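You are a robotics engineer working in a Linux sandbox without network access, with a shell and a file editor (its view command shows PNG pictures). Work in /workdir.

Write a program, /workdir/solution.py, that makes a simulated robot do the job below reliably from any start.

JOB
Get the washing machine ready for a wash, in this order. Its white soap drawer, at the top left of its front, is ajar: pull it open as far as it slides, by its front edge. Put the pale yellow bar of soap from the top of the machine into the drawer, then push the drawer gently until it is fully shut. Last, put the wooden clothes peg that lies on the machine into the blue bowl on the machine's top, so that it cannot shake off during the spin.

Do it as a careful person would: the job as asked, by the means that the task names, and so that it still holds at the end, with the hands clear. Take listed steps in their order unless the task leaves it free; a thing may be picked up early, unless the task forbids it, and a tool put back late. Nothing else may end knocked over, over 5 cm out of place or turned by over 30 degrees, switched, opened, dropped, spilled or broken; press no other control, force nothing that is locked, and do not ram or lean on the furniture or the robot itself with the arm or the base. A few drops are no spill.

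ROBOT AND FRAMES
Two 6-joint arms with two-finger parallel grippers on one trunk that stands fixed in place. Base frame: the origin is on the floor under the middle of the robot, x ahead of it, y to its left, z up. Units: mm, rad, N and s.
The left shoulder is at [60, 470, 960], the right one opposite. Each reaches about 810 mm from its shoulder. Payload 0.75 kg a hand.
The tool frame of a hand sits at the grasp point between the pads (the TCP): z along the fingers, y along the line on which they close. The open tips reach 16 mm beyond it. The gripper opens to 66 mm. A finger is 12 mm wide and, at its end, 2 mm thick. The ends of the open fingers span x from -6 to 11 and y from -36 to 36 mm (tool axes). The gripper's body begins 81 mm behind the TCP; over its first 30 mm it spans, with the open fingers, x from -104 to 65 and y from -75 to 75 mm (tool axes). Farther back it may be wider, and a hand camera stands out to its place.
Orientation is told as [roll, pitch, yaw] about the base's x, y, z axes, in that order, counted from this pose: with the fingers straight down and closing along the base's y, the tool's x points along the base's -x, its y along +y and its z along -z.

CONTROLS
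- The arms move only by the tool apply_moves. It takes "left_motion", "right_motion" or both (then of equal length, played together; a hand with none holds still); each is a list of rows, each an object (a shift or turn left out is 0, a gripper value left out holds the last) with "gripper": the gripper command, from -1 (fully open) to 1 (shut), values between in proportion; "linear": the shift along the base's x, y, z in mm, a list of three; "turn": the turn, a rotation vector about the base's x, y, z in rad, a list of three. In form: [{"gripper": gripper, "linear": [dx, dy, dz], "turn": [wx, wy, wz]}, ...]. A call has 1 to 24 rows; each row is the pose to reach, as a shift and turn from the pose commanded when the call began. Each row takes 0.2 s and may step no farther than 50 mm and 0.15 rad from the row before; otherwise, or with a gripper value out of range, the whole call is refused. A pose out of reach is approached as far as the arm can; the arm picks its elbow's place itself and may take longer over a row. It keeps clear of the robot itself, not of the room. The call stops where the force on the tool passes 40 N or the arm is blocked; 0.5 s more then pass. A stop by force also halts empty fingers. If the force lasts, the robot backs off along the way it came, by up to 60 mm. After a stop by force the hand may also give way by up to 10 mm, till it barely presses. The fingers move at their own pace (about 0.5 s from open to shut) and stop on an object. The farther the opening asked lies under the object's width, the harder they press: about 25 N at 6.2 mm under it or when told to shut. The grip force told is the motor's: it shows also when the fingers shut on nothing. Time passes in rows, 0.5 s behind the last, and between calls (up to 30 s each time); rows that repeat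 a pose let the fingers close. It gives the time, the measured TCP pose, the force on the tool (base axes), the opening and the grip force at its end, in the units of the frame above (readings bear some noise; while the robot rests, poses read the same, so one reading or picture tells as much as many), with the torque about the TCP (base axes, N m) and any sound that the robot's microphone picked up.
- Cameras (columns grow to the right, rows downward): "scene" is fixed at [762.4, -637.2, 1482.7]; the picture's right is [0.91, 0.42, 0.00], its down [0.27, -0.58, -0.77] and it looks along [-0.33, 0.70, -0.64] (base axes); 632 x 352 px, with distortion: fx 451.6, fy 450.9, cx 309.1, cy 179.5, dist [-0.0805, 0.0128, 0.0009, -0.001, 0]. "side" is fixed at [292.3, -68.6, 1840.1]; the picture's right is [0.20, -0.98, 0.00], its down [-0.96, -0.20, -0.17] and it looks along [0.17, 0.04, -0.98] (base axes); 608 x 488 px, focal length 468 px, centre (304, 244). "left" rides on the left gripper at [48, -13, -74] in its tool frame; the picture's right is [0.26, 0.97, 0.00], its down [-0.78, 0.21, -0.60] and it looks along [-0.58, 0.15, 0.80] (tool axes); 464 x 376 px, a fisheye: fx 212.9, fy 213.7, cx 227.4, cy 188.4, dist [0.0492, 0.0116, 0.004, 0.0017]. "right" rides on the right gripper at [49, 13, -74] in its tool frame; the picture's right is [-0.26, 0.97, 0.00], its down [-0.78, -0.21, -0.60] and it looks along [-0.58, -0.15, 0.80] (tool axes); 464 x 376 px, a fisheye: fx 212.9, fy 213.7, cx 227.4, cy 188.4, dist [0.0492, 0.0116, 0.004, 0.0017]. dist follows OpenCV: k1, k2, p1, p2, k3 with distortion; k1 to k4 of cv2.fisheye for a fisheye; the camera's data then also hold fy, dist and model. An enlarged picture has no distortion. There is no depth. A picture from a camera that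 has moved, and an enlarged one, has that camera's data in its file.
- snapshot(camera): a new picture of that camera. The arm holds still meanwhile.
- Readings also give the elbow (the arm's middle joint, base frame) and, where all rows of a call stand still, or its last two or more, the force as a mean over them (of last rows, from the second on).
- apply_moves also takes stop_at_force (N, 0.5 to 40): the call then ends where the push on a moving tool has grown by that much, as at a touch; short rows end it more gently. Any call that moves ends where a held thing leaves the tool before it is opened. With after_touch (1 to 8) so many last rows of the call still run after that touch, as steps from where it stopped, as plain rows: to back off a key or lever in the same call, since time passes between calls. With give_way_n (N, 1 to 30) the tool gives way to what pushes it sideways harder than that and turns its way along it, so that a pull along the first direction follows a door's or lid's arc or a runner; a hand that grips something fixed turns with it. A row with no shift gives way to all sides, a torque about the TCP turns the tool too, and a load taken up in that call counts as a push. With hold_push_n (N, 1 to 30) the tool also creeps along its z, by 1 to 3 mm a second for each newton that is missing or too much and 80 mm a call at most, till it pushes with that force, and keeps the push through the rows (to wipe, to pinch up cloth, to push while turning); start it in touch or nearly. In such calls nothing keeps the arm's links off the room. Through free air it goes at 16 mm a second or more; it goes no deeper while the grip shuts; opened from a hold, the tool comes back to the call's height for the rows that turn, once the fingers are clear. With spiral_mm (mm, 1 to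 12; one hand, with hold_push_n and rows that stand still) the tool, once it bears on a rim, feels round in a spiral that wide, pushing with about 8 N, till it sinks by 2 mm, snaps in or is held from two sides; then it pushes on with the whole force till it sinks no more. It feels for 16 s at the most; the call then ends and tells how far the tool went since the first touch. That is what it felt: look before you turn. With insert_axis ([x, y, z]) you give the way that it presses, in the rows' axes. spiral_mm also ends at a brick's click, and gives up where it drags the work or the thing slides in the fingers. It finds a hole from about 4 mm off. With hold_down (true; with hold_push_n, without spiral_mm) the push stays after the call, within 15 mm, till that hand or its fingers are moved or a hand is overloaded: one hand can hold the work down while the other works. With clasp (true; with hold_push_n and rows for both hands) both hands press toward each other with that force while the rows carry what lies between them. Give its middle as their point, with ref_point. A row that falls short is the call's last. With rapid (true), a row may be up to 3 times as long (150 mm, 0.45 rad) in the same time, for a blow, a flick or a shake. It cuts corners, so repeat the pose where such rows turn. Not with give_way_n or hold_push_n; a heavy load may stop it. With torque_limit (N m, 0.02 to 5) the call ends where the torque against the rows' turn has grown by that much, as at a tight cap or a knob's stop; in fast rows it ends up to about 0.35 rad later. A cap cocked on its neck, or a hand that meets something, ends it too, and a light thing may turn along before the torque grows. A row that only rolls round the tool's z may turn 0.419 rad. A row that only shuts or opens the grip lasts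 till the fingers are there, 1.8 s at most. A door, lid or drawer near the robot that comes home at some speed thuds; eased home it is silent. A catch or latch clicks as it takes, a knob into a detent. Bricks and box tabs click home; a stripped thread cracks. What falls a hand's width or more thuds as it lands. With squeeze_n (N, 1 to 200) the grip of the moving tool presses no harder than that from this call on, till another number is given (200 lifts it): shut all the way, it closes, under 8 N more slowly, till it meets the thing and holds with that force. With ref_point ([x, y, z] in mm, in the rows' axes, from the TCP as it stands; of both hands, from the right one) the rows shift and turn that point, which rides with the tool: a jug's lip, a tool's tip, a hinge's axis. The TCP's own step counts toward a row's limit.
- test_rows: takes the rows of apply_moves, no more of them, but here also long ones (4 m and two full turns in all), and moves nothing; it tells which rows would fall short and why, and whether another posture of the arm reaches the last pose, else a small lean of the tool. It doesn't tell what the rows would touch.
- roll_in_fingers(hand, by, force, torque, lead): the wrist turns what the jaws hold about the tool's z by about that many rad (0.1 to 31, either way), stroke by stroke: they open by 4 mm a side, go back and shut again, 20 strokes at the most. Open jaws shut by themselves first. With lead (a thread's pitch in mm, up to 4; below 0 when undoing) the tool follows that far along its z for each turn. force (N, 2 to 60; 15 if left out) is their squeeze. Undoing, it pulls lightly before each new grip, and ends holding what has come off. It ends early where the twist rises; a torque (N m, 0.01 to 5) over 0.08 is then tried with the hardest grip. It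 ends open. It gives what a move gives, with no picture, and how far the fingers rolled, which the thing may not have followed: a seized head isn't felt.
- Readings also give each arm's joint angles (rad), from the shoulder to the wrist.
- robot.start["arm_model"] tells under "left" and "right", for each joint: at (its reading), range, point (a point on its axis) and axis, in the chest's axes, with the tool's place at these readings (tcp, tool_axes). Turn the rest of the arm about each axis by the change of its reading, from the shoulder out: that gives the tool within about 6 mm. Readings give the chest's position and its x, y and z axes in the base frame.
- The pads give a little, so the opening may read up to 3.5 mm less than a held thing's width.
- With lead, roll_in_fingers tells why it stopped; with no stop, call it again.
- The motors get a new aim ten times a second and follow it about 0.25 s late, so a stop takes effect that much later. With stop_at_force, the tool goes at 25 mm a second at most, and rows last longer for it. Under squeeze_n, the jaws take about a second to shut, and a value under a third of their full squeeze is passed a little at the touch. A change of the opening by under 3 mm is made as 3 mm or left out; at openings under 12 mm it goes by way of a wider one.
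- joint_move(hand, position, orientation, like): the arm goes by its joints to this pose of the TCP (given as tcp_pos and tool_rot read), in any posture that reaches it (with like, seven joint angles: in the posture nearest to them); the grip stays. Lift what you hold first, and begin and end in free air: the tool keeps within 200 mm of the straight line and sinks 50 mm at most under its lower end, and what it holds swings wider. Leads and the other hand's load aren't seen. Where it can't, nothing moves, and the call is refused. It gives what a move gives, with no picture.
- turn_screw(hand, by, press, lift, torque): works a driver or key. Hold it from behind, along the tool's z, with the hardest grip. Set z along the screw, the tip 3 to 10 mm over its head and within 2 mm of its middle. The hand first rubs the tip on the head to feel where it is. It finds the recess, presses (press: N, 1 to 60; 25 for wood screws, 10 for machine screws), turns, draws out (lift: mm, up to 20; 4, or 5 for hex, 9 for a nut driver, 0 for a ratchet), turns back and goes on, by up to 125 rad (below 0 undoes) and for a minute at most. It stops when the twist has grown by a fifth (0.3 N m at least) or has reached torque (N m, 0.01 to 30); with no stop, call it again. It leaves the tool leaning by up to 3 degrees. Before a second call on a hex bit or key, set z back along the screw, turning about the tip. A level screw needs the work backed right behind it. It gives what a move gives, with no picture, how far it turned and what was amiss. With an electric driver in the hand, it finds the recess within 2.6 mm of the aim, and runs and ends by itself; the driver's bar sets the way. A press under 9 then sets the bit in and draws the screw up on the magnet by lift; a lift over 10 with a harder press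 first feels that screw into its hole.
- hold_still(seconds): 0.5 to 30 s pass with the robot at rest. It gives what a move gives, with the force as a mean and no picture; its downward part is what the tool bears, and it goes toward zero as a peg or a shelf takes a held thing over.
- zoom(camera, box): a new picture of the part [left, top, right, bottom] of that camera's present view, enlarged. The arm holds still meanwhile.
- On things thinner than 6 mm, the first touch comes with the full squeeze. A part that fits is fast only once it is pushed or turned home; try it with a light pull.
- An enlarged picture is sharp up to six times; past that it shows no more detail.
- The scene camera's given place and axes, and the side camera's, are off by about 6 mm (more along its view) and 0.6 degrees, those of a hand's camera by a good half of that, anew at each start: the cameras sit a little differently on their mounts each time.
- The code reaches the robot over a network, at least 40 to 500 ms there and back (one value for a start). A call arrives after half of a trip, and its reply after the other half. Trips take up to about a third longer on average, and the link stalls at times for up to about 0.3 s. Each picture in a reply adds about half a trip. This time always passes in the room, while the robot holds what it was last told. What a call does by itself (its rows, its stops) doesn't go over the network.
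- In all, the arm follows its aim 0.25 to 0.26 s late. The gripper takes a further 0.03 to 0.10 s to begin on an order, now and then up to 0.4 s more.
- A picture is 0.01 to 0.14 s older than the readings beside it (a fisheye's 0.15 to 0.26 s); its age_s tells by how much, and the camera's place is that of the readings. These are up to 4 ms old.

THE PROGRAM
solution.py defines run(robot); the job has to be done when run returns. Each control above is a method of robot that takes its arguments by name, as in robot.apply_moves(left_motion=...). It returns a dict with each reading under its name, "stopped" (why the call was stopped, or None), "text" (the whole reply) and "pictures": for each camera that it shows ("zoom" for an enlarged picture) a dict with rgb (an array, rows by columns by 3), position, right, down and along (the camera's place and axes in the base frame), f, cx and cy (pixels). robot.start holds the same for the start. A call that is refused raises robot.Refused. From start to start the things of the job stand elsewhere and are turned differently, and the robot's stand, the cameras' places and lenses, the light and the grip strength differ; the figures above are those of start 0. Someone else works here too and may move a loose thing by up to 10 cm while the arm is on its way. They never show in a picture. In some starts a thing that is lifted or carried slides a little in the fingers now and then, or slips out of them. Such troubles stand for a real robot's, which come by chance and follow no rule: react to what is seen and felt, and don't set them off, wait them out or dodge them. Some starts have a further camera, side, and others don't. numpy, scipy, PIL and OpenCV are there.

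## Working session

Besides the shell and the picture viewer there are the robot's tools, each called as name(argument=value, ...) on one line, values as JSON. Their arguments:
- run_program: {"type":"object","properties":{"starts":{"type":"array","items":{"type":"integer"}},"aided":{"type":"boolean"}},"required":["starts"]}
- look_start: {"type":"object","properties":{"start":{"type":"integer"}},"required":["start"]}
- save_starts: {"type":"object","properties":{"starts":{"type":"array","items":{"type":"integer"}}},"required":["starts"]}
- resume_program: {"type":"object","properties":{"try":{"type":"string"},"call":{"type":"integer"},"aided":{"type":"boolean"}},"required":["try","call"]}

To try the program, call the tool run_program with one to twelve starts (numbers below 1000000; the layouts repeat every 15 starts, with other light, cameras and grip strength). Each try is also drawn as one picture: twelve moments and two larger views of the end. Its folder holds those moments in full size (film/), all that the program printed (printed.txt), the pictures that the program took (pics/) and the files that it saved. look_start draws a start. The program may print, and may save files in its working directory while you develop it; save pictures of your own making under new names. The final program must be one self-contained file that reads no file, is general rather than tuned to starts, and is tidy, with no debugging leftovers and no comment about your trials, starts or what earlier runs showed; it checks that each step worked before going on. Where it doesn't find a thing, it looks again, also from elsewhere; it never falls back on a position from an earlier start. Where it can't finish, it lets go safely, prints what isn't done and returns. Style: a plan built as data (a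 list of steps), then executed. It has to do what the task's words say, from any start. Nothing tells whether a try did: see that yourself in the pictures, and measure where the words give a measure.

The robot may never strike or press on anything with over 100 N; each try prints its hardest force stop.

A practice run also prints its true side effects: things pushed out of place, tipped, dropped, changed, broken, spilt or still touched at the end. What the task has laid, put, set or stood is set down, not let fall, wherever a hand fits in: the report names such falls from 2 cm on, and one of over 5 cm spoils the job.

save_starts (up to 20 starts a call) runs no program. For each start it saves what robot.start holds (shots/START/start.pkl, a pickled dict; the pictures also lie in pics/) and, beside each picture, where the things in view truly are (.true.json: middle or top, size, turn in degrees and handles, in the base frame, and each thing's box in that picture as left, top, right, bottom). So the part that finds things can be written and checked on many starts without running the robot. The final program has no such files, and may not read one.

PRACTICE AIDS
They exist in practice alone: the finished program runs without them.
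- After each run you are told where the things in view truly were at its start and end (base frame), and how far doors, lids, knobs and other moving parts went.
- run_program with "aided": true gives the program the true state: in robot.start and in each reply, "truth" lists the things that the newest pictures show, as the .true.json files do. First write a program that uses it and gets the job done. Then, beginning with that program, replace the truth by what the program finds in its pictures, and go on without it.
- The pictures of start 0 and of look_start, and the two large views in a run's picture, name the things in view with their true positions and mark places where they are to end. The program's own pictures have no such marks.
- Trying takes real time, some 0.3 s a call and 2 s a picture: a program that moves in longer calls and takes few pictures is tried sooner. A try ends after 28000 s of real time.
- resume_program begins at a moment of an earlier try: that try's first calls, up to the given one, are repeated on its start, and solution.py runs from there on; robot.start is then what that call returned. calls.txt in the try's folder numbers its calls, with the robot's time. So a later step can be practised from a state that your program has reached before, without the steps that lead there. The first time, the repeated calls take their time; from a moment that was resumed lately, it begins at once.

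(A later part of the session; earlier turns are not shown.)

```bash
cd /workdir; cat src/d_find.py src/e_world.py
```

```text
# ---------------------------------------------------------------- finding things

def guess_machine(views, count=4):
    """Likely x, y and yaw of the machine, best first: where a white box fits the views (in the base frame)."""
    x, y, yaw = combinations(np.arange(240, 700, 20), np.arange(-260, 500, 20), np.radians(np.arange(-60, 61, 5)))
    frames = shift(x, y) @ spin("z", yaw)
    up, front, left, right = np.array([(0, 0, 1), (-1, 0, 0), (0, 1, 0), (0, -1, 0)], float)
    edges = (((0, 0, TOP), (0, -WIDTH, TOP), up, front), ((0, 0, TOP), (450, 0, TOP), up, left),
             ((0, -WIDTH, TOP), (450, -WIDTH, TOP), up, right), ((0, 0, TOP), (16, 0, 300), front, left))
    top = np.stack(combinations((40, 200, 400), -np.linspace(40, WIDTH - 40, 5), (TOP,)), 1)
    score = np.zeros(len(frames))
    for view in views:
        grey = view.rgb.min(2)
        white = np.clip((grey / np.percentile(grey[view.blind == 0], 97) - 0.35) / 0.3, 0, 1)
        eyes = carry(inverse(frames), view.eye)

        def whiteness(points):
            pixels = view.project(carry(frames, points))
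            return np.where(sample(view.blind, pixels) > 0, np.nan, sample(white, pixels))

        score += 0.5 * np.nansum(whiteness(top) - 0.7, 1)
        for start, end, face, other in edges:
            points = np.linspace(start, end, 11)[1:-1]
            outward = unit(np.cross(np.subtract(end, start), points - eyes))
            outward *= np.sign(outward @ (face + other))[..., None]
            stands_out = ((eyes - points) @ face > 0) != ((eyes - points) @ other > 0)
            for gap in (10, 30):
                score += np.nansum(stands_out * (whiteness(points - gap * outward) - whiteness(points + gap * outward)), 1) / 2
    guesses = []
    for _ in range(count):
        best = score.argmax()
        guesses.append((x[best], y[best], yaw[best]))
        score[(np.hypot(x - x[best], y - y[best]) < 70) & (abs(yaw - yaw[best]) < 0.25)] = -np.inf
    return guesses


def tints(view):
    """For each thing, an image that is near 1 on its colour and near 0 on white.

    "lit soap" also takes in the faces of the soap on which the room casts a warmer light.
    """
    red, green, blue = view.colours()
    yellow, orange, warm = (green - blue) / (green + 0.1), (red - green) / (red + 0.1), (red - blue) / (red + 0.1)
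    lemon = (2 * green - red - blue) / (green + 0.1)
    images = {"soap": np.minimum(lemon / 0.19, warm / 0.3),
              "lit soap": np.min([yellow / 0.26, (yellow - orange) / 0.06, (0.55 - yellow) / 0.12], 0).clip(0, 1.1),
              "peg": np.min([warm / 0.4, orange / 0.18, 2.2 - lemon / 0.07], 0),
              "bowl": (blue - np.maximum(red, green)) / (blue + 0.1) / 0.25,
              "iron": (np.minimum(green, blue) - red) / (green + 0.1) / 0.25}
    return {name: np.clip(image, 0, 1.5) for name, image in images.items()}


# A thing's frame lies at its middle, with x along its length and z up.
Thing = namedtuple("Thing", "name frame size")
# A place where a thing may lie: its height, its ranges of x and y, and how much the thing may tilt there.
Support = namedtuple("Support", "height x y tilt")
ON_TOP = Support(TOP, (0, 460), (-WIDTH, 0), 0.015)
SIZES = {"soap": (SOAP, (SOAP[0], SOAP[2], SOAP[1]), (SOAP[1], SOAP[2], SOAP[0])),
         "peg": (PEG,), "bowl": ((2 * BOWL_RADIUS, 2 * BOWL_RADIUS, BOWL_HEIGHT),)}
CHAMFER = {"soap": 5, "peg": 0}


def ring(radius, height, count):
    angles = np.linspace(0, 2 * np.pi, count, endpoint=False)
    return np.stack([radius * np.cos(angles), radius * np.sin(angles), np.full(count, height)], 1)


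def vertices(thing):
    """Corners of the soap or the peg in its own frame."""
    halves = np.divide(thing.size, 2) - 0.4 - CHAMFER[thing.name] * (1 - np.eye(3))
    return np.unique(np.vstack([corners(-half, half) for half in halves]), axis=0)


def lie_alike(first, second):
    """Whether two sightings of a thing agree."""
    between = inverse(first.frame) @ second.frame
    aligned = first.name == "bowl" or abs(between[0, 0]) > np.cos(0.25)
    return first.size == second.size and length(between[:3, 3]) < 18 and aligned


def hull_outline(points, eye):
    """Points, tangents and outward normals of a convex body's silhouette."""
    rays = points - eye
    axis = unit(rays.mean(0))
    across = unit(np.cross(axis, rays[0]))
    flat = rays @ np.transpose([across, np.cross(axis, across)]) / (rays @ axis)[:, None]
    loop = points[cv2.convexHull(flat.astype(np.float32), returnPoints=False).ravel()]
    parts = []
    for start, end in zip(loop, np.roll(loop, -1, 0)):
        normal, count = unit(np.cross(end - start, start - eye)), 1 + int(length(end - start) / 3)
        parts += [np.r_[start + (end - start) * (i + 0.5) / count, unit(end - start), normal * np.sign(normal @ start)]
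                  for i in range(count)]
    return np.split(np.array(parts), 3, axis=1)


def thing_outline(thing):
    """The outline function of a thing; for the bowl, the line where its white inside meets the blue rim."""
    def outline(eye, _):
        if thing.name == "bowl":
            points = ring(BOWL_RADIUS - 4.5, BOWL_HEIGHT / 2 - 2.5, 60)
            tangents = unit(np.cross((0, 0, 1), points))
            outward = unit(np.cross(tangents, points - eye))
            outward *= -np.sign((outward * points * (1, 1, 0)).sum(1))[:, None]
        else:
            points, tangents, outward = hull_outline(vertices(thing), eye)
        return points, tangents, outward, np.zeros(len(points))
    return outline


def probes(name, size):
    """Points that show the thing's colour from any side, and points around it that do not."""
    if name == "bowl":
        return ring(BOWL_RADIUS - 2, BOWL_HEIGHT / 2 - 2, 20), ring(BOWL_RADIUS - 22, BOWL_HEIGHT / 2 - 2, 8)
    if name == "peg":
        return (np.stack(combinations(np.linspace(-32, 32, 7), (-3.5, 3.5), (1,)), 1),
                np.stack(combinations(np.linspace(-28, 28, 4), (-19, 19), (0,)), 1))
    half = np.divide(size, 2)
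    return (np.stack(combinations(*(np.array([-1, 0, 1]) * (reach - 4) for reach in half)), 1),
            np.stack(combinations((-half[0] - 30, half[0] + 30), (-half[1] - 30, half[1] + 30), (0,)), 1))


def fill_fork(view, tint, peg):
    """The tint with the gap between the legs of this peg filled in, and the peg centred on that shape."""
    near = (view.cover(carry(peg.frame, corners((-64, -14, -5), (64, 14, 5))), 1) > 0) & (view.blind == 0)
    if near.sum() < 1000:
        return tint, peg
    mask = np.uint8(near & (tint > 0.5 * np.percentile(tint[near], 96)))
    _, labels, stats, _ = cv2.connectedComponentsWithStats(mask)
    large = 1 + np.flatnonzero(stats[1:, cv2.CC_STAT_AREA] > 0.03 * mask.sum())
    if not len(large):
        return tint, peg
    pixels = np.argwhere(np.isin(labels, large))[:, ::-1]
    cv2.fillConvexPoly(mask, cv2.convexHull(pixels.astype(np.int32)), 1)
    along = carry(inverse(peg.frame), view.on_plane(pixels, peg.frame[2, 3]))[:, 0]
    centred = peg._replace(frame=peg.frame @ shift(x=(along.min() + along.max()) / 2))
    return cv2.GaussianBlur(np.float32(mask), (0, 0), 0.8), centred


def fit_thing(view, tint, thing, pivot, spread, reach):
    """Refine a thing's pose on its edges; returns it and a mark from 0 to 1 for how well they were found."""
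    pixels = np.clip(reach * view.focal[0] / length(thing.frame[:3, 3] - view.eye), 3, 30)
    reaches = [max(3, int(pixels * share)) for share in (1, 0.7, 0.5, 0.3, 0, 0)]
    fit = align(view, tint, thing_outline(thing), thing.frame, pivot, np.diag(np.square([*spread, 1])), reaches, 0.1)
    return thing._replace(frame=fit.frame), fit.found.mean() * min(0.55 + fit.seen / 2, 1) if fit.seen > 0.35 else 0


def without_browns(view, brown, supports):
    """The view with those brown patches masked out that belong to the room or the robot rather than to the top."""
    ground = np.uint8(view.area((2, DEPTH), (3 - WIDTH, -3), TOP))
    for z, x, y, _ in supports[1:]:
        ground |= view.cover(corners(*zip(x, y, (z, z + 20))))
    elsewhere = view.blind | (cv2.erode(ground, np.ones((3, 3))) == 0)
    _, patches = cv2.connectedComponents(np.uint8(brown > 0.3))
    foreign = np.bincount(patches.ravel(), elsewhere.ravel()) > 0.8 * np.bincount(patches.ravel())
    # Far off, a small error in the camera's place leaves a strip of them as wide as the peg.
    near = np.sqrt(max(350 ** 2 - (view.eye[2] - TOP) ** 2, 0))
    fringe = cv2.dilate(elsewhere, np.ones((13, 13))) & ~view.area(*(view.eye[:2, None] + (-near, near)), TOP)
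    view = copy(view)
    view.blind = view.blind | ((elsewhere | fringe) & foreign[patches] & (patches > 0))
    return view


def find_thing(view, name, size, supports):
    """The thing as it lies on one of the supports and a mark for the fit, which is 0 if it is not seen."""
    images, fits = tints(view), [(None, 0)]
    tint = others = images[name]
    if name == "peg":
        view, others = without_browns(view, tint, supports), np.max(list(images.values()), 0)
    own, others = (np.where(view.blind > 0, 0.25, np.minimum(cv2.dilate(image, np.ones((2, 2))), 1)) for image in (tint, others))
    seeds = cv2.dilate(tint * (view.blind == 0), np.ones((7, 7)))
    yaws = np.zeros(1) if name == "bowl" else np.radians(np.arange(0, 180, 9))
    for support in supports:
        x, y = combinations(*(np.arange(low + 4, high - 3, 4) for low, high in (support.x, support.y)))
        centres = np.stack([x, y, np.full(x.shape, support.height + size[2] / 2)], 1)
        if name != "bowl":
            strength = sample(seeds, view.project(centres))
            centres = centres[np.argsort(-strength)[:min(1500, (strength > 0.35).sum())]]
        if not len(centres):
            continue
        inside, around = (sample(image, view.project(centres[:, None, None] + carry(spin("z", yaws), points))).mean(-1)
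                          for image, points in zip((own, others), probes(name, size)))
        score = inside - 0.8 * around
        for _ in range(3):
            place, turn = np.unravel_index(score.argmax(), score.shape)
            if score[place, turn] < 0.25:
                break
            guess = Thing(name, shift(*centres[place]) @ spin("z", yaws[turn]), size)
            spread = (8, 8, max(2 * (name == "soap"), 1.5 * view.doubt) + 20 * support.tilt, support.tilt, support.tilt, 0.25)
            edges, guess = fill_fork(view, tint, guess) if name == "peg" else (images.get("lit " + name, tint), guess)
            fits.append(fit_thing(view, edges, guess, shift(*guess.frame[:3, 3]), spread, 11))
            if fits[-1][1] > 0.85:
                break
            score[np.ix_(length(centres - centres[place]) < 25, np.cos(2 * (yaws - yaws[turn])) > 0.5)] = 0
    thing, quality = max(fits, key=lambda fit: fit[1])
    return thing, quality * (quality > 0.55)


def find_iron(view):
    """Low and high x, y of what a camera in front of the iron sees of it, or None."""
    images = tints(view)
    mask = (images["iron"] > 0.5) & (images["bowl"] < 0.5 * images["iron"]) & (view.blind == 0)
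    mask = mask & view.cover(corners((0, -WIDTH, TOP), (DEPTH, 0, TOP + 60)))
    mask = cv2.morphologyEx(mask, cv2.MORPH_OPEN, np.ones((3, 3)))
    _, labels, stats, _ = cv2.connectedComponentsWithStats(mask)
    large = 1 + np.flatnonzero(stats[1:, cv2.CC_STAT_AREA] > max(60, 0.2 * mask.sum()))
    if not len(large):
        return None
    points = view.on_plane(np.argwhere(np.isin(labels, large))[:, ::-1], TOP + 12)[:, :2]
    front = np.percentile(points[:, 0], 0.5)
    left, right = np.percentile(points[points[:, 0] < front + 110, 1], (99.5, 0.5))
    return np.array([(front, right), (front + 120, left)]) if view.eye[0] < front - 100 else None


# ---------------------------------------------------------------- what is known

class World:
    """Where the machine, the drawer, the things and the hands are, kept up to date from pictures.

    One Kalman filter holds the machine's x, y, z and yaw and, for each arm, the offsets of its six
    joint readings and a shift of its tool.
    """

    PART = {"left": slice(4, 13), "right": slice(13, 22)}
    ARM_SPREAD = (0.012, 0.01, 0.01, 0.04, 0.03, 0.03, 3, 3, 3)
    ARM_DRIFT = np.array([0.002, 0.002, 0.002, 0.012, 0.008, 0.012, 1.5, 1.5, 1.5])

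    def __init__(self, arms, pictures):
        self.arms = arms
        self.given_mount = {hand: inverse(forward(hand, arms[hand].joints)) @ picture_pose(pictures[hand]) for hand in HANDS}
        self.mount = dict(self.given_mount)
        self.finger_pictures = {hand: [] for hand in HANDS}
        self.things, self.iron = {}, None
        self.assume(0, 0, 0)

    def assume(self, x, y, yaw):
        """Start afresh from a guess of the machine's place."""
        self.state = np.r_[x, y, 0, yaw, np.zeros(18)]
        self.covariance = np.diag(np.square([25, 25, 1.5, 0.06, *self.ARM_SPREAD * 2]))
        self.last_joints = {hand: self.arms[hand].joints for hand in HANDS}
        self.fixed_cameras = {}
        self.drawer = TRAVEL / 5

    @property
    def machine(self):
        return shift(*self.state[:3]) @ spin("z", self.state[3])

    def tool(self, hand, joints=None):
        """True pose of the tool at these joint readings, by default the present ones."""
        errors = self.state[self.PART[hand]]
        joints = self.arms[hand].joints if joints is None else joints
        return inverse(self.machine) @ shift(*errors[6:]) @ forward(hand, joints + errors[:6])

    def joints_for(self, hand, tool):
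        """Joint readings at which the tool truly has this pose, and the wrist's distance from the shoulder."""
        errors = self.state[self.PART[hand]]
        joints, span = solve(hand, shift(*-errors[6:]) @ self.machine @ tool)
        return joints - errors[:6], span

    def view(self, camera, picture):
        """A view with its camera where it is expected and the arms masked out."""
        view = View(picture, self.fixed_cameras.get(camera, inverse(self.machine) @ picture_pose(picture)))
        if camera in HANDS:
            view.frame = self.tool(camera) @ self.mount[camera]
            for piece in finger_slices(self.arms[camera].opening):
                view.blind |= view.cover(carry(self.tool(camera), piece), 4)
        for hand in set(HANDS) - {camera}:
            chain = [SHOULDERS[hand]] + [frame[:3, 3] for frame in links(hand, self.arms[hand].joints)]
            balls = np.vstack([np.linspace(a, b, 8) for a, b in zip(chain, chain[1:])])
            view.hide_balls(carry(inverse(self.machine), balls), [50] * 16 + [50, 60, 100, 100, 90, 60, 45, 40])
        return view

    def calibrate_mount(self, hand, picture):
        """Refine the place of a hand's camera from all its pictures of the open fingers."""
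        pictures = self.finger_pictures[hand]
        if self.arms[hand].opening > WIDEST - 0.6 and len(pictures) < 8:
            pictures.append(picture["rgb"][..., 0].astype(np.float32))
            red = cv2.GaussianBlur(np.mean(pictures, 0), (0, 0), 0.8)
            mount = shift(*mount_error(View(picture, self.given_mount[hand]), red)) @ self.given_mount[hand]
            shifts = np.arange(len(self.state))[self.PART[hand]][6:]
            self.covariance[shifts, shifts] += length(mount[:3, 3] - self.mount[hand][:3, 3]) ** 2
            self.mount[hand] = mount

    def sensitivity(self, camera, point):
        """How a point riding with the camera shifts and turns in the machine's frame as the state changes."""
        slopes = np.zeros((6, len(self.state)))
        back = self.machine[:3, :3].T
        slopes[:3, :3], slopes[:, 3] = -back, (point[1], -point[0], 0, 0, 0, -1)
        if camera in HANDS:
            tool = self.tool(camera)
            nudged = self.tool(camera, self.arms[camera].joints + 1e-4 * np.eye(6))
            columns = [np.r_[carry(other @ inverse(tool), point)[0] - point, turn_between(tool, other)] for other in nudged]
            slopes[:, self.PART[camera]] = np.c_[np.transpose(columns) / 1e-4, np.r_[back, np.zeros((3, 3))]]
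        return slopes

    def past_things(self, view):
        """The view with the bowl and the iron masked out, as they may hide the top's edges."""
        view = copy(view)
        if "bowl" in self.things:
            rim = self.things["bowl"].frame[:3, 3] + ring(BOWL_RADIUS, BOWL_HEIGHT / 2, 12)
            view.blind = view.blind | view.cover(np.vstack([rim, rim - (0, 0, BOWL_HEIGHT / 2)]), 3)
        if self.iron is not None:
            view.blind = view.blind | view.cover(corners((*self.iron[0], TOP), (*self.iron[1], TOP + IRON_HEIGHT / 2)))
        return view

    def register(self, camera, view, drawer_spread=1.0, drawers=()):
        """Fit the view to the machine's edges and learn from it; returns the fit, or None if it is poor."""
        in_hand = camera in HANDS
        if in_hand:
            joints, part = self.arms[camera].joints, self.PART[camera]
            moved = min(length(joints - self.last_joints[camera]), 1.5)
            self.covariance[part, part] += np.diag(self.ARM_DRIFT ** 2) * (0.05 + moved)
            self.last_joints[camera] = joints
        point = self.tool(camera)[:3, 3] if in_hand else view.eye
        slopes = self.sensitivity(camera, point)
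        noise = np.square([0.5] * 3 + [0.004] * 3 if in_hand else [6] * 3 + [0.011] * 3)
        expected = slopes @ self.covariance @ slopes.T + np.diag(noise)
        if camera in self.fixed_cameras:
            expected = np.diag(np.square([1] * 3 + [0.001] * 3))
        covariance = np.diag([0] * 6 + [drawer_spread ** 2]) + np.pad(expected, (0, 1))
        image, open_view = view.colours().min(0), self.past_things(view)
        reaches = (36, 26, 18, 12, 8, 5, 3, 3) if in_hand else (16, 12, 8, 5, 3, 3)
        fits = [(align(open_view, image, lambda eye, slide, start=start: machine_outline(eye, start + slide), np.eye(4),
                       shift(*point), covariance, reaches, 0.06), start) for start in (self.drawer, *drawers)]
        fit, start = max(fits, key=lambda pair: (3 * pair[0].found - 2).sum())
        error = -fit.change[:6]
        needed = min(2 + 0.5 * len(fit.found), 25 + 0.3 * len(fit.found))
        if fit.found.sum() < max(needed, 6) or error @ np.linalg.solve(expected, error) > 40:
            view.doubt = np.sqrt(expected[2, 2])
            return None
        view.doubt = np.sqrt(fit.covariance[2, 2])
        if camera not in self.fixed_cameras:
            gain = self.covariance @ slopes.T @ np.linalg.inv(expected)
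            self.state += gain @ error
            self.covariance -= gain @ (expected - fit.covariance[:6, :6]) @ gain.T
        if in_hand:
            view.frame = self.tool(camera) @ self.mount[camera]
        else:
            view.frame = self.fixed_cameras.setdefault(camera, inverse(fit.frame) @ view.frame)
        if shows_drawer(fit):
            self.drawer = float(np.clip(start + fit.change[6], 0, TRAVEL))
        return fit

    def locate_machine(self, pictures):
        """Settle on the guess of the machine's place whose edges fit the pictures best; returns the views that fit."""
        def trial(guess):
            self.assume(*guess)
            pairs = []
            for camera in cameras:
                view = self.view(camera, pictures[camera])
                pairs.append((view, self.register(camera, view, 8)))
            return [(view, fit) for view, fit in pairs if fit]

        cameras = sorted(pictures, key=lambda camera: (camera in HANDS, camera != "side"))
        self.assume(0, 0, 0)
        guesses = guess_machine([self.view(camera, pictures[camera]) for camera in cameras])
        best = max(guesses, key=lambda guess: sum((2 * fit.found - 1) @ (1 + 2 * fit.slides) for _, fit in trial(guess)))
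        pairs = trial(best)
        return [view for view, _ in pairs] if len(pairs) > 1 and any(shows_drawer(fit) for _, fit in pairs) else []

    def spot(self, views, name, supports=(ON_TOP,), sizes=None):
        """Look for a thing and note the sighting that the views agree on best, of those the sharpest."""
        sightings = [(*find_thing(view, name, size, supports), view) for view in views for size in sizes or SIZES[name]]
        sightings = [sighting for sighting in sightings if sighting[1] and not self.at_iron(sighting[0].frame)]

        def backing(sighting):
            thing, _, view = sighting
            agreed = sum(quality for other, quality, _ in sightings
                         if other.size == thing.size and length((other.frame - thing.frame)[:3, 3]) < 22)
            return agreed + 0.4 * (thing.size == SOAP) + 0.05 * view.focal[0] / length(thing.frame[:3, 3] - view.eye)

        if sightings:
            thing = max(sightings, key=backing)[0]
            self.things[name] = thing._replace(frame=level(thing.frame)) if thing.frame[2, 2] > 0.995 else thing
        return bool(sightings)

    def at_iron(self, frame):
        return self.iron is not None and frame[0, 3] > self.iron[0, 0] - 20 and self.iron[0, 1] - 20 < frame[1, 3] < self.iron[1, 1] + 20

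    def spot_iron(self, views):
        extents = np.array([extent for extent in map(find_iron, views) if extent is not None])
        if len(extents):
            self.iron = np.array([extents[:, 0].min(0), extents[:, 1].max(0)])


def shows_drawer(fit):
    return fit is not None and fit.slides.sum() >= 12 and fit.found[fit.slides].mean() > 0.6


def level(frame):
    return shift(*frame[:3, 3]) @ spin("z", np.arctan2(frame[1, 0], frame[0, 0]))
```

```bash
cd /workdir; cat src/f_plan.py src/g_move.py
```

```text
# ---------------------------------------------------------------- planning

UP = np.array([0, 0, 1.0])
HAND_BOXES = (((-30, -75, -115), (30, 75, -81)), ((-110, -25, -150), (-30, 25, -84)),
              ((25, -33, -105), (68, 33, -66)), ((-35, -35, -230), (35, 35, -115)))
FURNITURE = (((0, -WIDTH, 0), (DEPTH, 0, TOP)), (DIAL.low, DIAL.high),
             ((-30, -1300, 0), (600, -625, 875)), ((50, -1300, 0), (600, -690, 1100)))
DRAWER_PARTS = (Box((-2, -213, 727), (16.5, -2.5, 821), 0, True), LIP,
                Box((16.5, SOAP_BAY[1], 735), (230, -10, 812), 0, True),
                Box((16.5, -197.5, 735), (230, SOAP_BAY[0], 812), 0, True))
JOINT_LIMITS = np.array([(-3, -1.2, 0.2, -1.4, 0.3, -2.9), (3, 1.75, 2.6, 1.4, 2.1, 2.9)])
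RELAY_COST = 1.5

# opening, release: of the fingers as they approach and let go; gap: under their tips;
# roll, skew: the most that they may be off square; offsets: from the thing's middle, where they may take it.
Handling = namedtuple("Handling", "opening release gap roll skew offsets")
HANDLING = {"soap": Handling(WIDEST, WIDEST, 9, 0.36, 0.16, (-9, 0, 9)),
            "peg": Handling(46, 22, 0, 0.2, 0.4, (-25, -13, 0, 13, 25))}


def hand_pose(x, y, z, yaw=0, lean=0, roll=0):
    """The tool with its fingertips at a point. It points down, then by lean along its yaw and by roll to the left."""
    return shift(x, y, z) @ spin("z", yaw) @ spin("y", -lean) @ spin("x", roll) @ DOWN @ shift(*-TIP)


def edge_points(low, high, spacing):
    grid = np.stack(combinations(*(np.linspace(a, b, 2 + int((b - a) / spacing)) for a, b in zip(low, high))), 1)
    return grid[((grid == low) | (grid == high)).sum(1) > 1]


def thing_points(thing):
    """Points on a thing's edges."""
    half = np.divide(thing.size, 2) - 0.5 * CHAMFER[thing.name]
    return edge_points(-half, half, 20)


def hand_points(opening, rough=False):
    """Points on a hand's edges, in the tool frame."""
    fingers = np.unique(np.vstack([piece[:4] if rough else piece for piece in finger_slices(opening)]), axis=0)
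    return np.vstack([fingers] + [edge_points(*box, 55 if rough else 25) for box in HAND_BOXES])


def box_distance(points, low, high):
    excess = np.maximum(low - points, points - high)
    return length(np.maximum(excess, 0)) + np.minimum(excess.max(-1), 0)


def bowl_floor(radius):
    """Height of the bowl's inside at this distance from its middle."""
    return TOP + 49 - np.sqrt(np.maximum(42 ** 2 - np.maximum(radius - 22, 0) ** 2, 0))


def bowl_distance(points, bowl):
    radius, height = length(points[..., :2] - bowl.frame[:2, 3]), points[..., 2]
    outside = length(np.maximum(np.stack([radius - BOWL_RADIUS, height - TOP - BOWL_HEIGHT], -1), 0))
    hollow = 42 - np.hypot(np.maximum(radius - 22, 0), np.maximum(TOP + 49 - height, 0))
    return np.where(hollow > 0, np.hypot(hollow, outside), np.where(outside > 0, outside, -3))


def gaps(world, points, ignore):
    """How far points are from the nearest obstacle; ignore names things, the "drawer" or the "furniture"."""
    boxes = [(inverse(world.machine), *TABLE)]
    if "furniture" not in ignore:
        boxes += [(np.eye(4), *box) for box in FURNITURE]
    if "drawer" not in ignore:
        boxes += [(np.eye(4), *slid(part, world.drawer)) for part in DRAWER_PARTS]
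    if world.iron is not None:
        boxes += [(np.eye(4), (*world.iron[0] + inset, TOP), (*world.iron[1] - inset, TOP + height))
                  for inset, height in ((0, IRON_HEIGHT / 2), (25, IRON_HEIGHT))]
    things = [thing for name, thing in world.things.items() if name not in ignore]
    boxes += [(thing.frame, -np.divide(thing.size, 2) - 4, np.divide(thing.size, 2) + 4)
              for thing in things if thing.name != "bowl"]
    flat = points.reshape(-1, 3)
    nearest, axes = np.full(len(flat), 40.0), flat.T.copy()
    for frame, low, high in boxes:
        hull = carry(frame, corners(low, high))[..., None]
        near = np.flatnonzero(((axes > hull.min(0) - 40) & (axes < hull.max(0) + 40)).all(0))
        nearest[near] = np.minimum(nearest[near], box_distance(carry(inverse(frame), flat[near]), low, high))
    for bowl in (thing for thing in things if thing.name == "bowl"):
        room = bowl_distance(flat, bowl)
        nearest = np.min([nearest, room, 2 * room - 8], 0)
    return nearest.reshape(points.shape[:-1])


def crowding(world, tools, points, ignore=(), spare=0):
    """Cost of tool poses for coming near obstacles; points far from the fingertips need more room."""
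    lever = length(points - TIP)
    wanted = np.minimum(0.2 * np.maximum(lever - abs(points[:, 1]) * (points[:, 2] > -20), 0), 12 + 0.06 * lever) + spare
    room = gaps(world, carry(tools, points), ignore)
    return (np.maximum(wanted - room, 0).max(-1) / 6) ** 2 + 3 * np.maximum(-1 - room.min(-1), 0)


def strain(world, hand, tools):
    """Cost of tool poses, and of the way up from them, for stretching the arm; infinite where it cannot take them."""
    joints, span = world.joints_for(hand, tools)
    possible = ((joints > JOINT_LIMITS[0]) & (joints < JOINT_LIMITS[1])).all(-1) & (span < LONGEST - 2)
    wrist = tools[..., 2, 3] - HAND * tools[..., 2, 2] - SHOULDERS[hand][2]
    span = span + 40 * np.maximum(wrist + 20, 0) / span
    cost = (np.maximum(span - 560, 0) / 25) ** 2 + (np.maximum(span - 580, 0) / 8) ** 2 + 0.02 * joints[..., 5] ** 2
    return np.where(possible, cost, np.inf)


def cheapest(costs, surcharge, limit=14.0):
    """Index and total cost of the best choice; surcharge(indices) is worked out only for promising ones."""
    order = np.argsort(costs)
    best, first, size = None, 0, 8
    while first < len(order) and costs[order[first]] < limit:
        chosen = order[first:first + size]
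        chosen = chosen[costs[chosen] < limit]
        totals = costs[chosen] + surcharge(chosen)
        if totals.min() < limit:
            best, limit = chosen[totals.argmin()], totals.min()
        first, size = first + size, min(2 * size, 128)
    return best, np.inf if best is None else limit


def best_sequence(world, sequences, costs, opening, ignore):
    """The hand and the sequence of tool poses that suit best."""
    points = hand_points(opening)
    totals = np.concatenate([costs + strain(world, hand, sequences).max(1) for hand in HANDS])
    best, _ = cheapest(totals, lambda chosen: crowding(world, sequences[chosen % len(costs)], points, ignore).max(1), 30)
    if best is None:
        raise Trouble("no hand can get at the drawer")
    return HANDS[best // len(costs)], sequences[best % len(costs)]


def plan_pull(world):
    """Poses that put one finger behind the drawer's front and pull it out: look, above, in, upright, end."""
    side, y, lean, tilt = combinations((-1, 1), (-46, -68, -90, -133, -176), (-0.3, -0.15, 0, 0.15, 0.3), (0.3, 0.4))
    back = PANEL.high[0] - world.drawer
    x, z = back + 10.5 - 22 * np.cos(tilt), 804 - 22 * np.sin(tilt)
    sequences = np.stack([hand_pose(*place, side * np.pi / 2, lean, -side * angle) for place, angle in (
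        ((x - 15, y, z + 95), tilt), ((x, y, z + 42), tilt), ((x, y, z), tilt),
        ((back - 32, y, 803), 0.05), ((PANEL.low[0] + 9 - TRAVEL, y, 803), 0.05))], 1)
    costs = 4 * lean ** 2 + 3 * (tilt - 0.3) + 0.3 * (y != -68)
    return best_sequence(world, sequences, costs, 44, ("drawer", "furniture"))


def plan_push(world):
    """Poses that push the drawer's front with the shut fingers: above, before it, nearly home, home."""
    y, yaw, first, last = combinations((-50, -107, -165), np.linspace(-0.9, 0.9, 7), (0.15, 0.35, 0.55), (0.55, 0.7))
    front = PANEL.low[0] - 4
    first = last + (first - last) * min(world.drawer / 120, 1)
    sequences = np.stack([hand_pose(front - away, y, z, yaw, lean) for away, z, lean in (
        (world.drawer + 18, 890, first), (world.drawer + 18, 803, first), (15, 803, last), (0, 803, last))], 1)
    costs = 0.5 * yaw ** 2 + 0.1 * (y != -107) + abs(last - first)
    return best_sequence(world, sequences, costs, 0, ("drawer",))


def grips(thing):
    """Tool poses in the frame of a thing that lies on a level place, and their costs."""
    handling = HANDLING[thing.name]
    lean, roll, offset = combinations(np.linspace(-1.05, 1.05, 15), np.linspace(-1, 1, 5 if thing.name == "soap" else 3),
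                                      handling.offsets)
    tools = hand_pose(offset, 0, 0, 0, lean, roll * handling.roll)
    lowest = carry(tools, np.vstack(finger_slices(handling.opening)))[..., 2].min(1)
    gap = max(handling.gap, thing.size[2] - 26) * (1 - 0.5 * abs(roll))
    return shift(z=gap - lowest - thing.size[2] / 2) @ tools, 0.5 * lean ** 2 + 2 * roll ** 2 + (offset / 0.33 / thing.size[0]) ** 2


def soap_rests(world, soap, hand):
    """Poses of the soap on the floor of its bay, and their costs."""
    x, side, tilt, roll = combinations((-110, -92), (-1, 1), np.linspace(-0.5, 0.5, 11), (-0.15, 0, 0.15))
    frames = shift(x, np.mean(SOAP_BAY)) @ spin("z", side * np.pi / 2) @ spin("y", tilt) @ spin("x", roll)
    lowest = carry(frames, vertices(soap))[..., 2].min(1)
    return shift(z=TRAY_FLOOR - lowest) @ frames, (tilt / 0.25) ** 2 + 20 * roll ** 2


def peg_rests(world, peg, hand):
    """Poses of the peg on the bowl's inside or, if need be, just above it, and their costs."""
    middle = world.things["bowl"].frame[:2, 3]
    away = middle - carry(inverse(world.machine), SHOULDERS[hand])[0, :2]
    x, flip, yaw, tilt, lift = combinations(np.arange(-28, 25, 4), (0, np.pi), (-0.8, -0.3, 0, 0.3, 0.8),
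                                            np.linspace(-0.96, 0.96, 33), (0, 4, 9))
    frames = shift(x) @ spin("z", flip + yaw) @ spin("y", tilt)
    points = carry(frames, vertices(peg))
    radius = length(points[..., :2])
    height = (bowl_floor(radius) - points[..., 2]).max(1) + lift
    drop = height - TOP - 15  # by which its middle sinks when it is let go
    costs = (drop / 20) ** 2 + 0.8 * np.clip(drop - 15, 0, 9) + 0.15 * lift
    frames = shift(*middle, height) @ spin("z", np.arctan2(away[1], away[0])) @ frames
    keep = (drop < 35) & (radius.max(1) < 56)
    return frames[keep], costs[keep]


GOALS = {"soap": soap_rests, "peg": peg_rests}


def relay_rests(world, thing):
    """Free poses on the top, from where the thing can be taken anew; the second half are the first turned round."""
    x, y = combinations((45, 70, 100, 135), -np.arange(45, 400, 30))
    room = gaps(world, np.stack([x, y, np.full(x.shape, TOP + 10)], 1)[:, None] + ring(45, 0, 12), (thing.name, "furniture"))
    bowl = length(np.stack([x, y], 1) - world.things["bowl"].frame[:2, 3])
    yaw, place = combinations(np.radians(np.arange(0, 360, 22.5)), np.flatnonzero((room.min(1) > 12) & (bowl > 130)))
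    return shift(x[place], y[place], TOP + thing.size[2] / 2) @ spin("z", yaw)


class Transfer:
    """Chooses how to take a thing and where to put it: at its goal, or on the top for a better grip."""

    def __init__(self, world, name, relay_cost):
        self.world, self.name, self.size = world, name, world.things[name].size
        thing = world.things[name]
        self.grips, self.grip_costs = grips(thing)
        self.holding = hand_points(thing.size[1] + 8)
        self.relays = relay_rests(world, thing)
        self.relay_costs = np.full(len(self.relays), np.inf)
        self.onward = {}
        for hand in HANDS:
            goals = GOALS[name](world, thing, hand)
            self.onward[hand] = np.array([self.best_of(hand, grip, *goals)[1] for grip in self.grips])
        if len(self.relays):
            tools = self.relays[:, None] @ self.grips
            there = {hand: strain(world, hand, tools) for hand in HANDS}
            fair, points = np.minimum(*there.values()) < 4, hand_points(HANDLING[name].opening, rough=True)
            crowded = np.full(fair.shape, np.inf)
            crowded[fair] = np.concatenate([crowding(world, part, points, (name,)) for part in np.array_split(tools[fair], 40)])
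            there = {hand: there[hand] + crowded for hand in HANDS}
            near_edge = 0.02 * np.maximum(75 - abs(self.relays[:, :2, 3]), 0).sum(1)
            for _ in range(2):
                costs = np.min([(there[hand] + self.grip_costs + self.onward[hand]).min(1) for hand in HANDS], 0)
                self.relay_costs = relay_cost + near_edge + np.minimum(costs, np.roll(costs, len(costs) // 2))
                for hand in HANDS:
                    self.onward[hand] = np.minimum(self.onward[hand], (there[hand] + self.relay_costs[:, None]).min(0))

    def best_of(self, hand, grip, rests, costs):
        tools = rests @ grip
        best, cost = cheapest(costs + strain(self.world, hand, tools),
                              lambda chosen: crowding(self.world, tools[chosen], self.holding, (self.name,)))
        return None if best is None else rests[best], cost

    def best_rest(self, hand, grip, near=None):
        """Where to put the thing as it is held, if need be close to a pose, and whether that is its goal."""
        goals = GOALS[self.name](self.world, self.world.things[self.name], hand)
        choices = []
        for rests, costs in (goals, (self.relays, self.relay_costs)):
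            if near is not None:
                costs = costs + (length(rests[:, :3, 3] - near[:3, 3]) / 50) ** 2 + 2 * length(rests[:, :3, 0] - near[:3, 0]) ** 2
            choices.append(self.best_of(hand, grip, rests, costs))
        final = choices[0][1] <= choices[1][1]
        if choices[not final][0] is None:
            raise Trouble(f"the {self.name} cannot be put anywhere as it is held")
        return choices[not final][0], final

    def best_pick(self):
        """The hand, the turn about the thing's upright axis and the grip with which to take it."""
        world, handling = self.world, HANDLING[self.name]
        flip, skew, grip = combinations((0, np.pi), np.linspace(-1, 1, 5), range(len(self.grips)))
        tips = shift(x=carry(self.grips, TIP)[grip, 0, 0])
        turns = spin("z", flip) @ tips @ spin("z", skew * handling.skew) @ inverse(tips)
        tools = world.things[self.name].frame @ turns @ self.grips[grip]
        costs = np.concatenate([0.8 * skew ** 2 + (self.grip_costs + self.onward[hand])[grip] + strain(world, hand, tools)
                                for hand in HANDS])
        approach, points = shift(z=np.array([0, -25, -60])), hand_points(handling.opening)
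        best, self.cost = cheapest(costs, lambda chosen: crowding(
            world, tools[chosen % len(tools), None] @ approach, points, (self.name,)).max(1), 25)
        if best is None:
            raise Trouble(f"no hand can take the {self.name} where it lies")
        return HANDS[best // len(tools)], turns[best % len(tools)], self.grips[grip[best % len(tools)]]


# ---------------------------------------------------------------- moving and looking

FREE, CARRY, NEAR, CREEP = 28, 16, 8, 3  # mm a row


def perch(hand, x=300, y=350, z=1150):
    """A base-frame pose out of the way, from where the hand's camera overlooks the space ahead."""
    side = 1 if hand == "left" else -1
    return hand_pose(x, side * y, z, -side * np.arctan2(y + 20, 700 - x), 0.6)


class Worker:
    """Moves the hands through the world and takes pictures of it."""

    def __init__(self, robot):
        self.robot = robot
        self.arms = {hand: Arm(robot, hand) for hand in HANDS}
        self.world = World(self.arms, robot.start["pictures"])
        self.cameras = list(robot.start["pictures"])
        self.hand = None  # the one at work; the other stays parked
        self.held = None  # the thing in it, with its frame given in the tool frame

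    @property
    def tool(self):
        return self.world.tool(self.hand)

    def path(self, hand, start, target, speed):
        """Joint path on which the tool goes straight and turns as the joints would, easing in and out."""
        ends = np.array([start, self.world.joints_for(hand, target)[0]])
        places = forward(hand, ends)[:, :3, 3]
        rows = max(length(places[1] - places[0]), 250 * abs(ends[1] - ends[0]).max()) / speed
        pace = np.ones(int(rows) + 2)
        pace[[0, -1]] = 0.5
        share = (np.cumsum(pace) / pace.sum())[:, None]
        tools = forward(hand, ends[0] + share * (ends[1] - ends[0]))
        tools[:, :3, 3] = places[0] + share * (places[1] - places[0])
        return solve(hand, tools)[0]

    def route(self, stops, speed):
        path = [self.arms[self.hand].aim]
        for stop in stops:
            leg = self.path(self.hand, path[-1], stop, speed)
            if abs(leg[-1] - path[-1]).max() > 0.003 or (stop is stops[-1] and len(path) == 1):
                path += list(leg)
        return np.array(path[1:])

    def holds(self, thing):
        return -6 < self.arms[self.hand].opening - thing.size[1] < 8

    def run(self, path, touching=False):
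        """Follow a path; joint friction alone can stop a stretched arm, so it goes on while it makes headway."""
        arm, stops = self.arms[self.hand], 0
        while True:
            before = self.tool[:3, 3]
            stopped = arm.follow(path, touching)
            if self.held and not self.holds(self.held):
                name, self.held = self.held.name, None
                raise Trouble(f"the {name} slipped out of the fingers")
            if touching or not stopped:
                return arm.follow(path[-1:]) if stops else stopped
            stops += 1
            if stops > 4 or (stops > 1 and length(self.tool[:3, 3] - before) < 2):
                raise Trouble(f"the {self.hand} arm was stopped by force")
            nearest = length(forward(self.hand, path)[:, :3, 3] - forward(self.hand, arm.joints)[:3, 3]).argmin()
            path = path[min(nearest + 1, len(path) - 1):]

    def glide(self, target, speed, touching=False):
        return self.run(self.route([target], speed), touching)

    def miss(self, target):
        """From the tool to the target, or to as near to it as the arm reaches."""
        return self.world.tool(self.hand, self.world.joints_for(self.hand, target)[0])[:3, 3] - self.tool[:3, 3]

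    def descend(self, target, way=-UP, slack=7, press=0):
        """Get in line with a pose and go in to it in short stages; a touch is in order within the slack."""
        for _ in range(3):
            distance = (target - self.tool)[:3, 3] @ way
            if length(self.miss(shift(*-distance * way) @ target)) < 2.5 and length(turn_between(self.tool, target)) < 0.04:
                break
            self.glide(shift(*(3 - distance) * way) @ target, NEAR)
        distance = (target - self.tool)[:3, 3] @ way
        for left in np.linspace(distance, 0, int(abs(distance) / 22) + 2)[1:]:
            stage = shift(*-left * way) @ target
            pressing = left == 0 and press > 0
            stopped = self.glide(shift(z=-press * pressing) @ stage, NEAR * (0.6 if pressing else 1), touching=pressing)
            if stopped or self.miss(stage) @ way > 7:
                if self.miss(target) @ way > slack:
                    raise Trouble(f"the {self.hand} hand met something on its way in")
                return

    def rise(self, height):
        self.glide(shift(z=height) @ self.tool, NEAR * 1.5)

    def over(self, tool, height):
        """The pose so much higher, drawn in where it would stretch the arm further."""
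        poses = shift(z=np.array([0, height])) @ tool
        low, high = self.world.joints_for(self.hand, poses)[1]
        inward = unit((carry(inverse(self.world.machine), SHOULDERS[self.hand])[0] - tool[:3, 3]) * (1, 1, 0))
        return shift(*max(high - max(low - 5, 565), 0) * inward) @ poses[1]

    def travel(self, target, via=()):
        """Go to a pose by the lowest way that keeps clear of everything; with a load, gain height on the way."""
        points, ignore, speed = hand_points(self.arms[self.hand].opening), (), FREE
        starts = [self.tool]
        if self.held:
            points = np.vstack([points, carry(self.held.frame, thing_points(self.held))])
            ignore, speed = (self.held.name,), CARRY
            line = self.world.tool(self.hand, self.route([(*via, target)[0]], NEAR))
            starts = [line[int(share * len(line))] for share in (0.8, 0.6, 0.4, 0.2)] + starts
        best = np.inf, None
        for height, start in product((0, 900, 925, 950, 980, 1020, 1060, 1110), starts):
            stops = [shift(z=max(height - stop[2, 3], 0)) @ stop for stop in (start, *via, target)]
            path = self.route(stops + [target], speed)
            costs = crowding(self.world, self.world.tool(self.hand, path), points, ignore, spare=12)
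            cost = max(costs.max() - max(costs[0], costs[-1]), 0) + 0.05 * costs.sum() + 0.0002 * height
            if cost < best[0] - 0.1:
                best = cost, path
        self.run(best[1])

    def use(self, hand):
        """Park the hand at work, unless it is this one, and work with this one."""
        if self.hand not in (None, hand):
            self.travel(inverse(self.world.machine) @ perch(self.hand))
        self.hand = hand

    def set_fingers(self, opening):
        if abs(self.arms[self.hand].opening - opening) > 1:
            self.arms[self.hand].grip(opening)

    def picture(self, camera):
        picture = self.robot.snapshot(camera=camera)["pictures"][camera]
        if camera in HANDS:
            self.world.calibrate_mount(camera, picture)
        return picture

    def look(self, camera, drawer_spread=1.0, drawers=()):
        """A new view, fitted to the machine, and that fit; a held thing is measured in it and masked."""
        view = self.world.view(camera, self.picture(camera))
        if self.held and camera == self.hand:
            if self.held.name == "soap":
                self.measure_held(view)
            view.blind |= view.cover(carry(self.tool @ self.held.frame, vertices(self.held)), 8)
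        return view, self.world.register(camera, view, drawer_spread, drawers)

    def measure_held(self, view):
        """Find how the held thing sits between the fingertips, about which it may swing."""
        tool, tint = self.tool, tints(view)["lit soap"]
        fits = [fit_thing(view, tint, self.held._replace(frame=tool @ shift(*TIP) @ spin("y", swing) @ shift(*-TIP) @ self.held.frame),
                          tool @ shift(*TIP), (5, 1.5, 5, 0.1, 0.15, 0.08), 10) for swing in (0, -0.25, 0.25)]
        thing, quality = max(fits, key=lambda fit: fit[1])
        if quality > 0.6:
            self.held = thing._replace(frame=inverse(tool) @ thing.frame)
```

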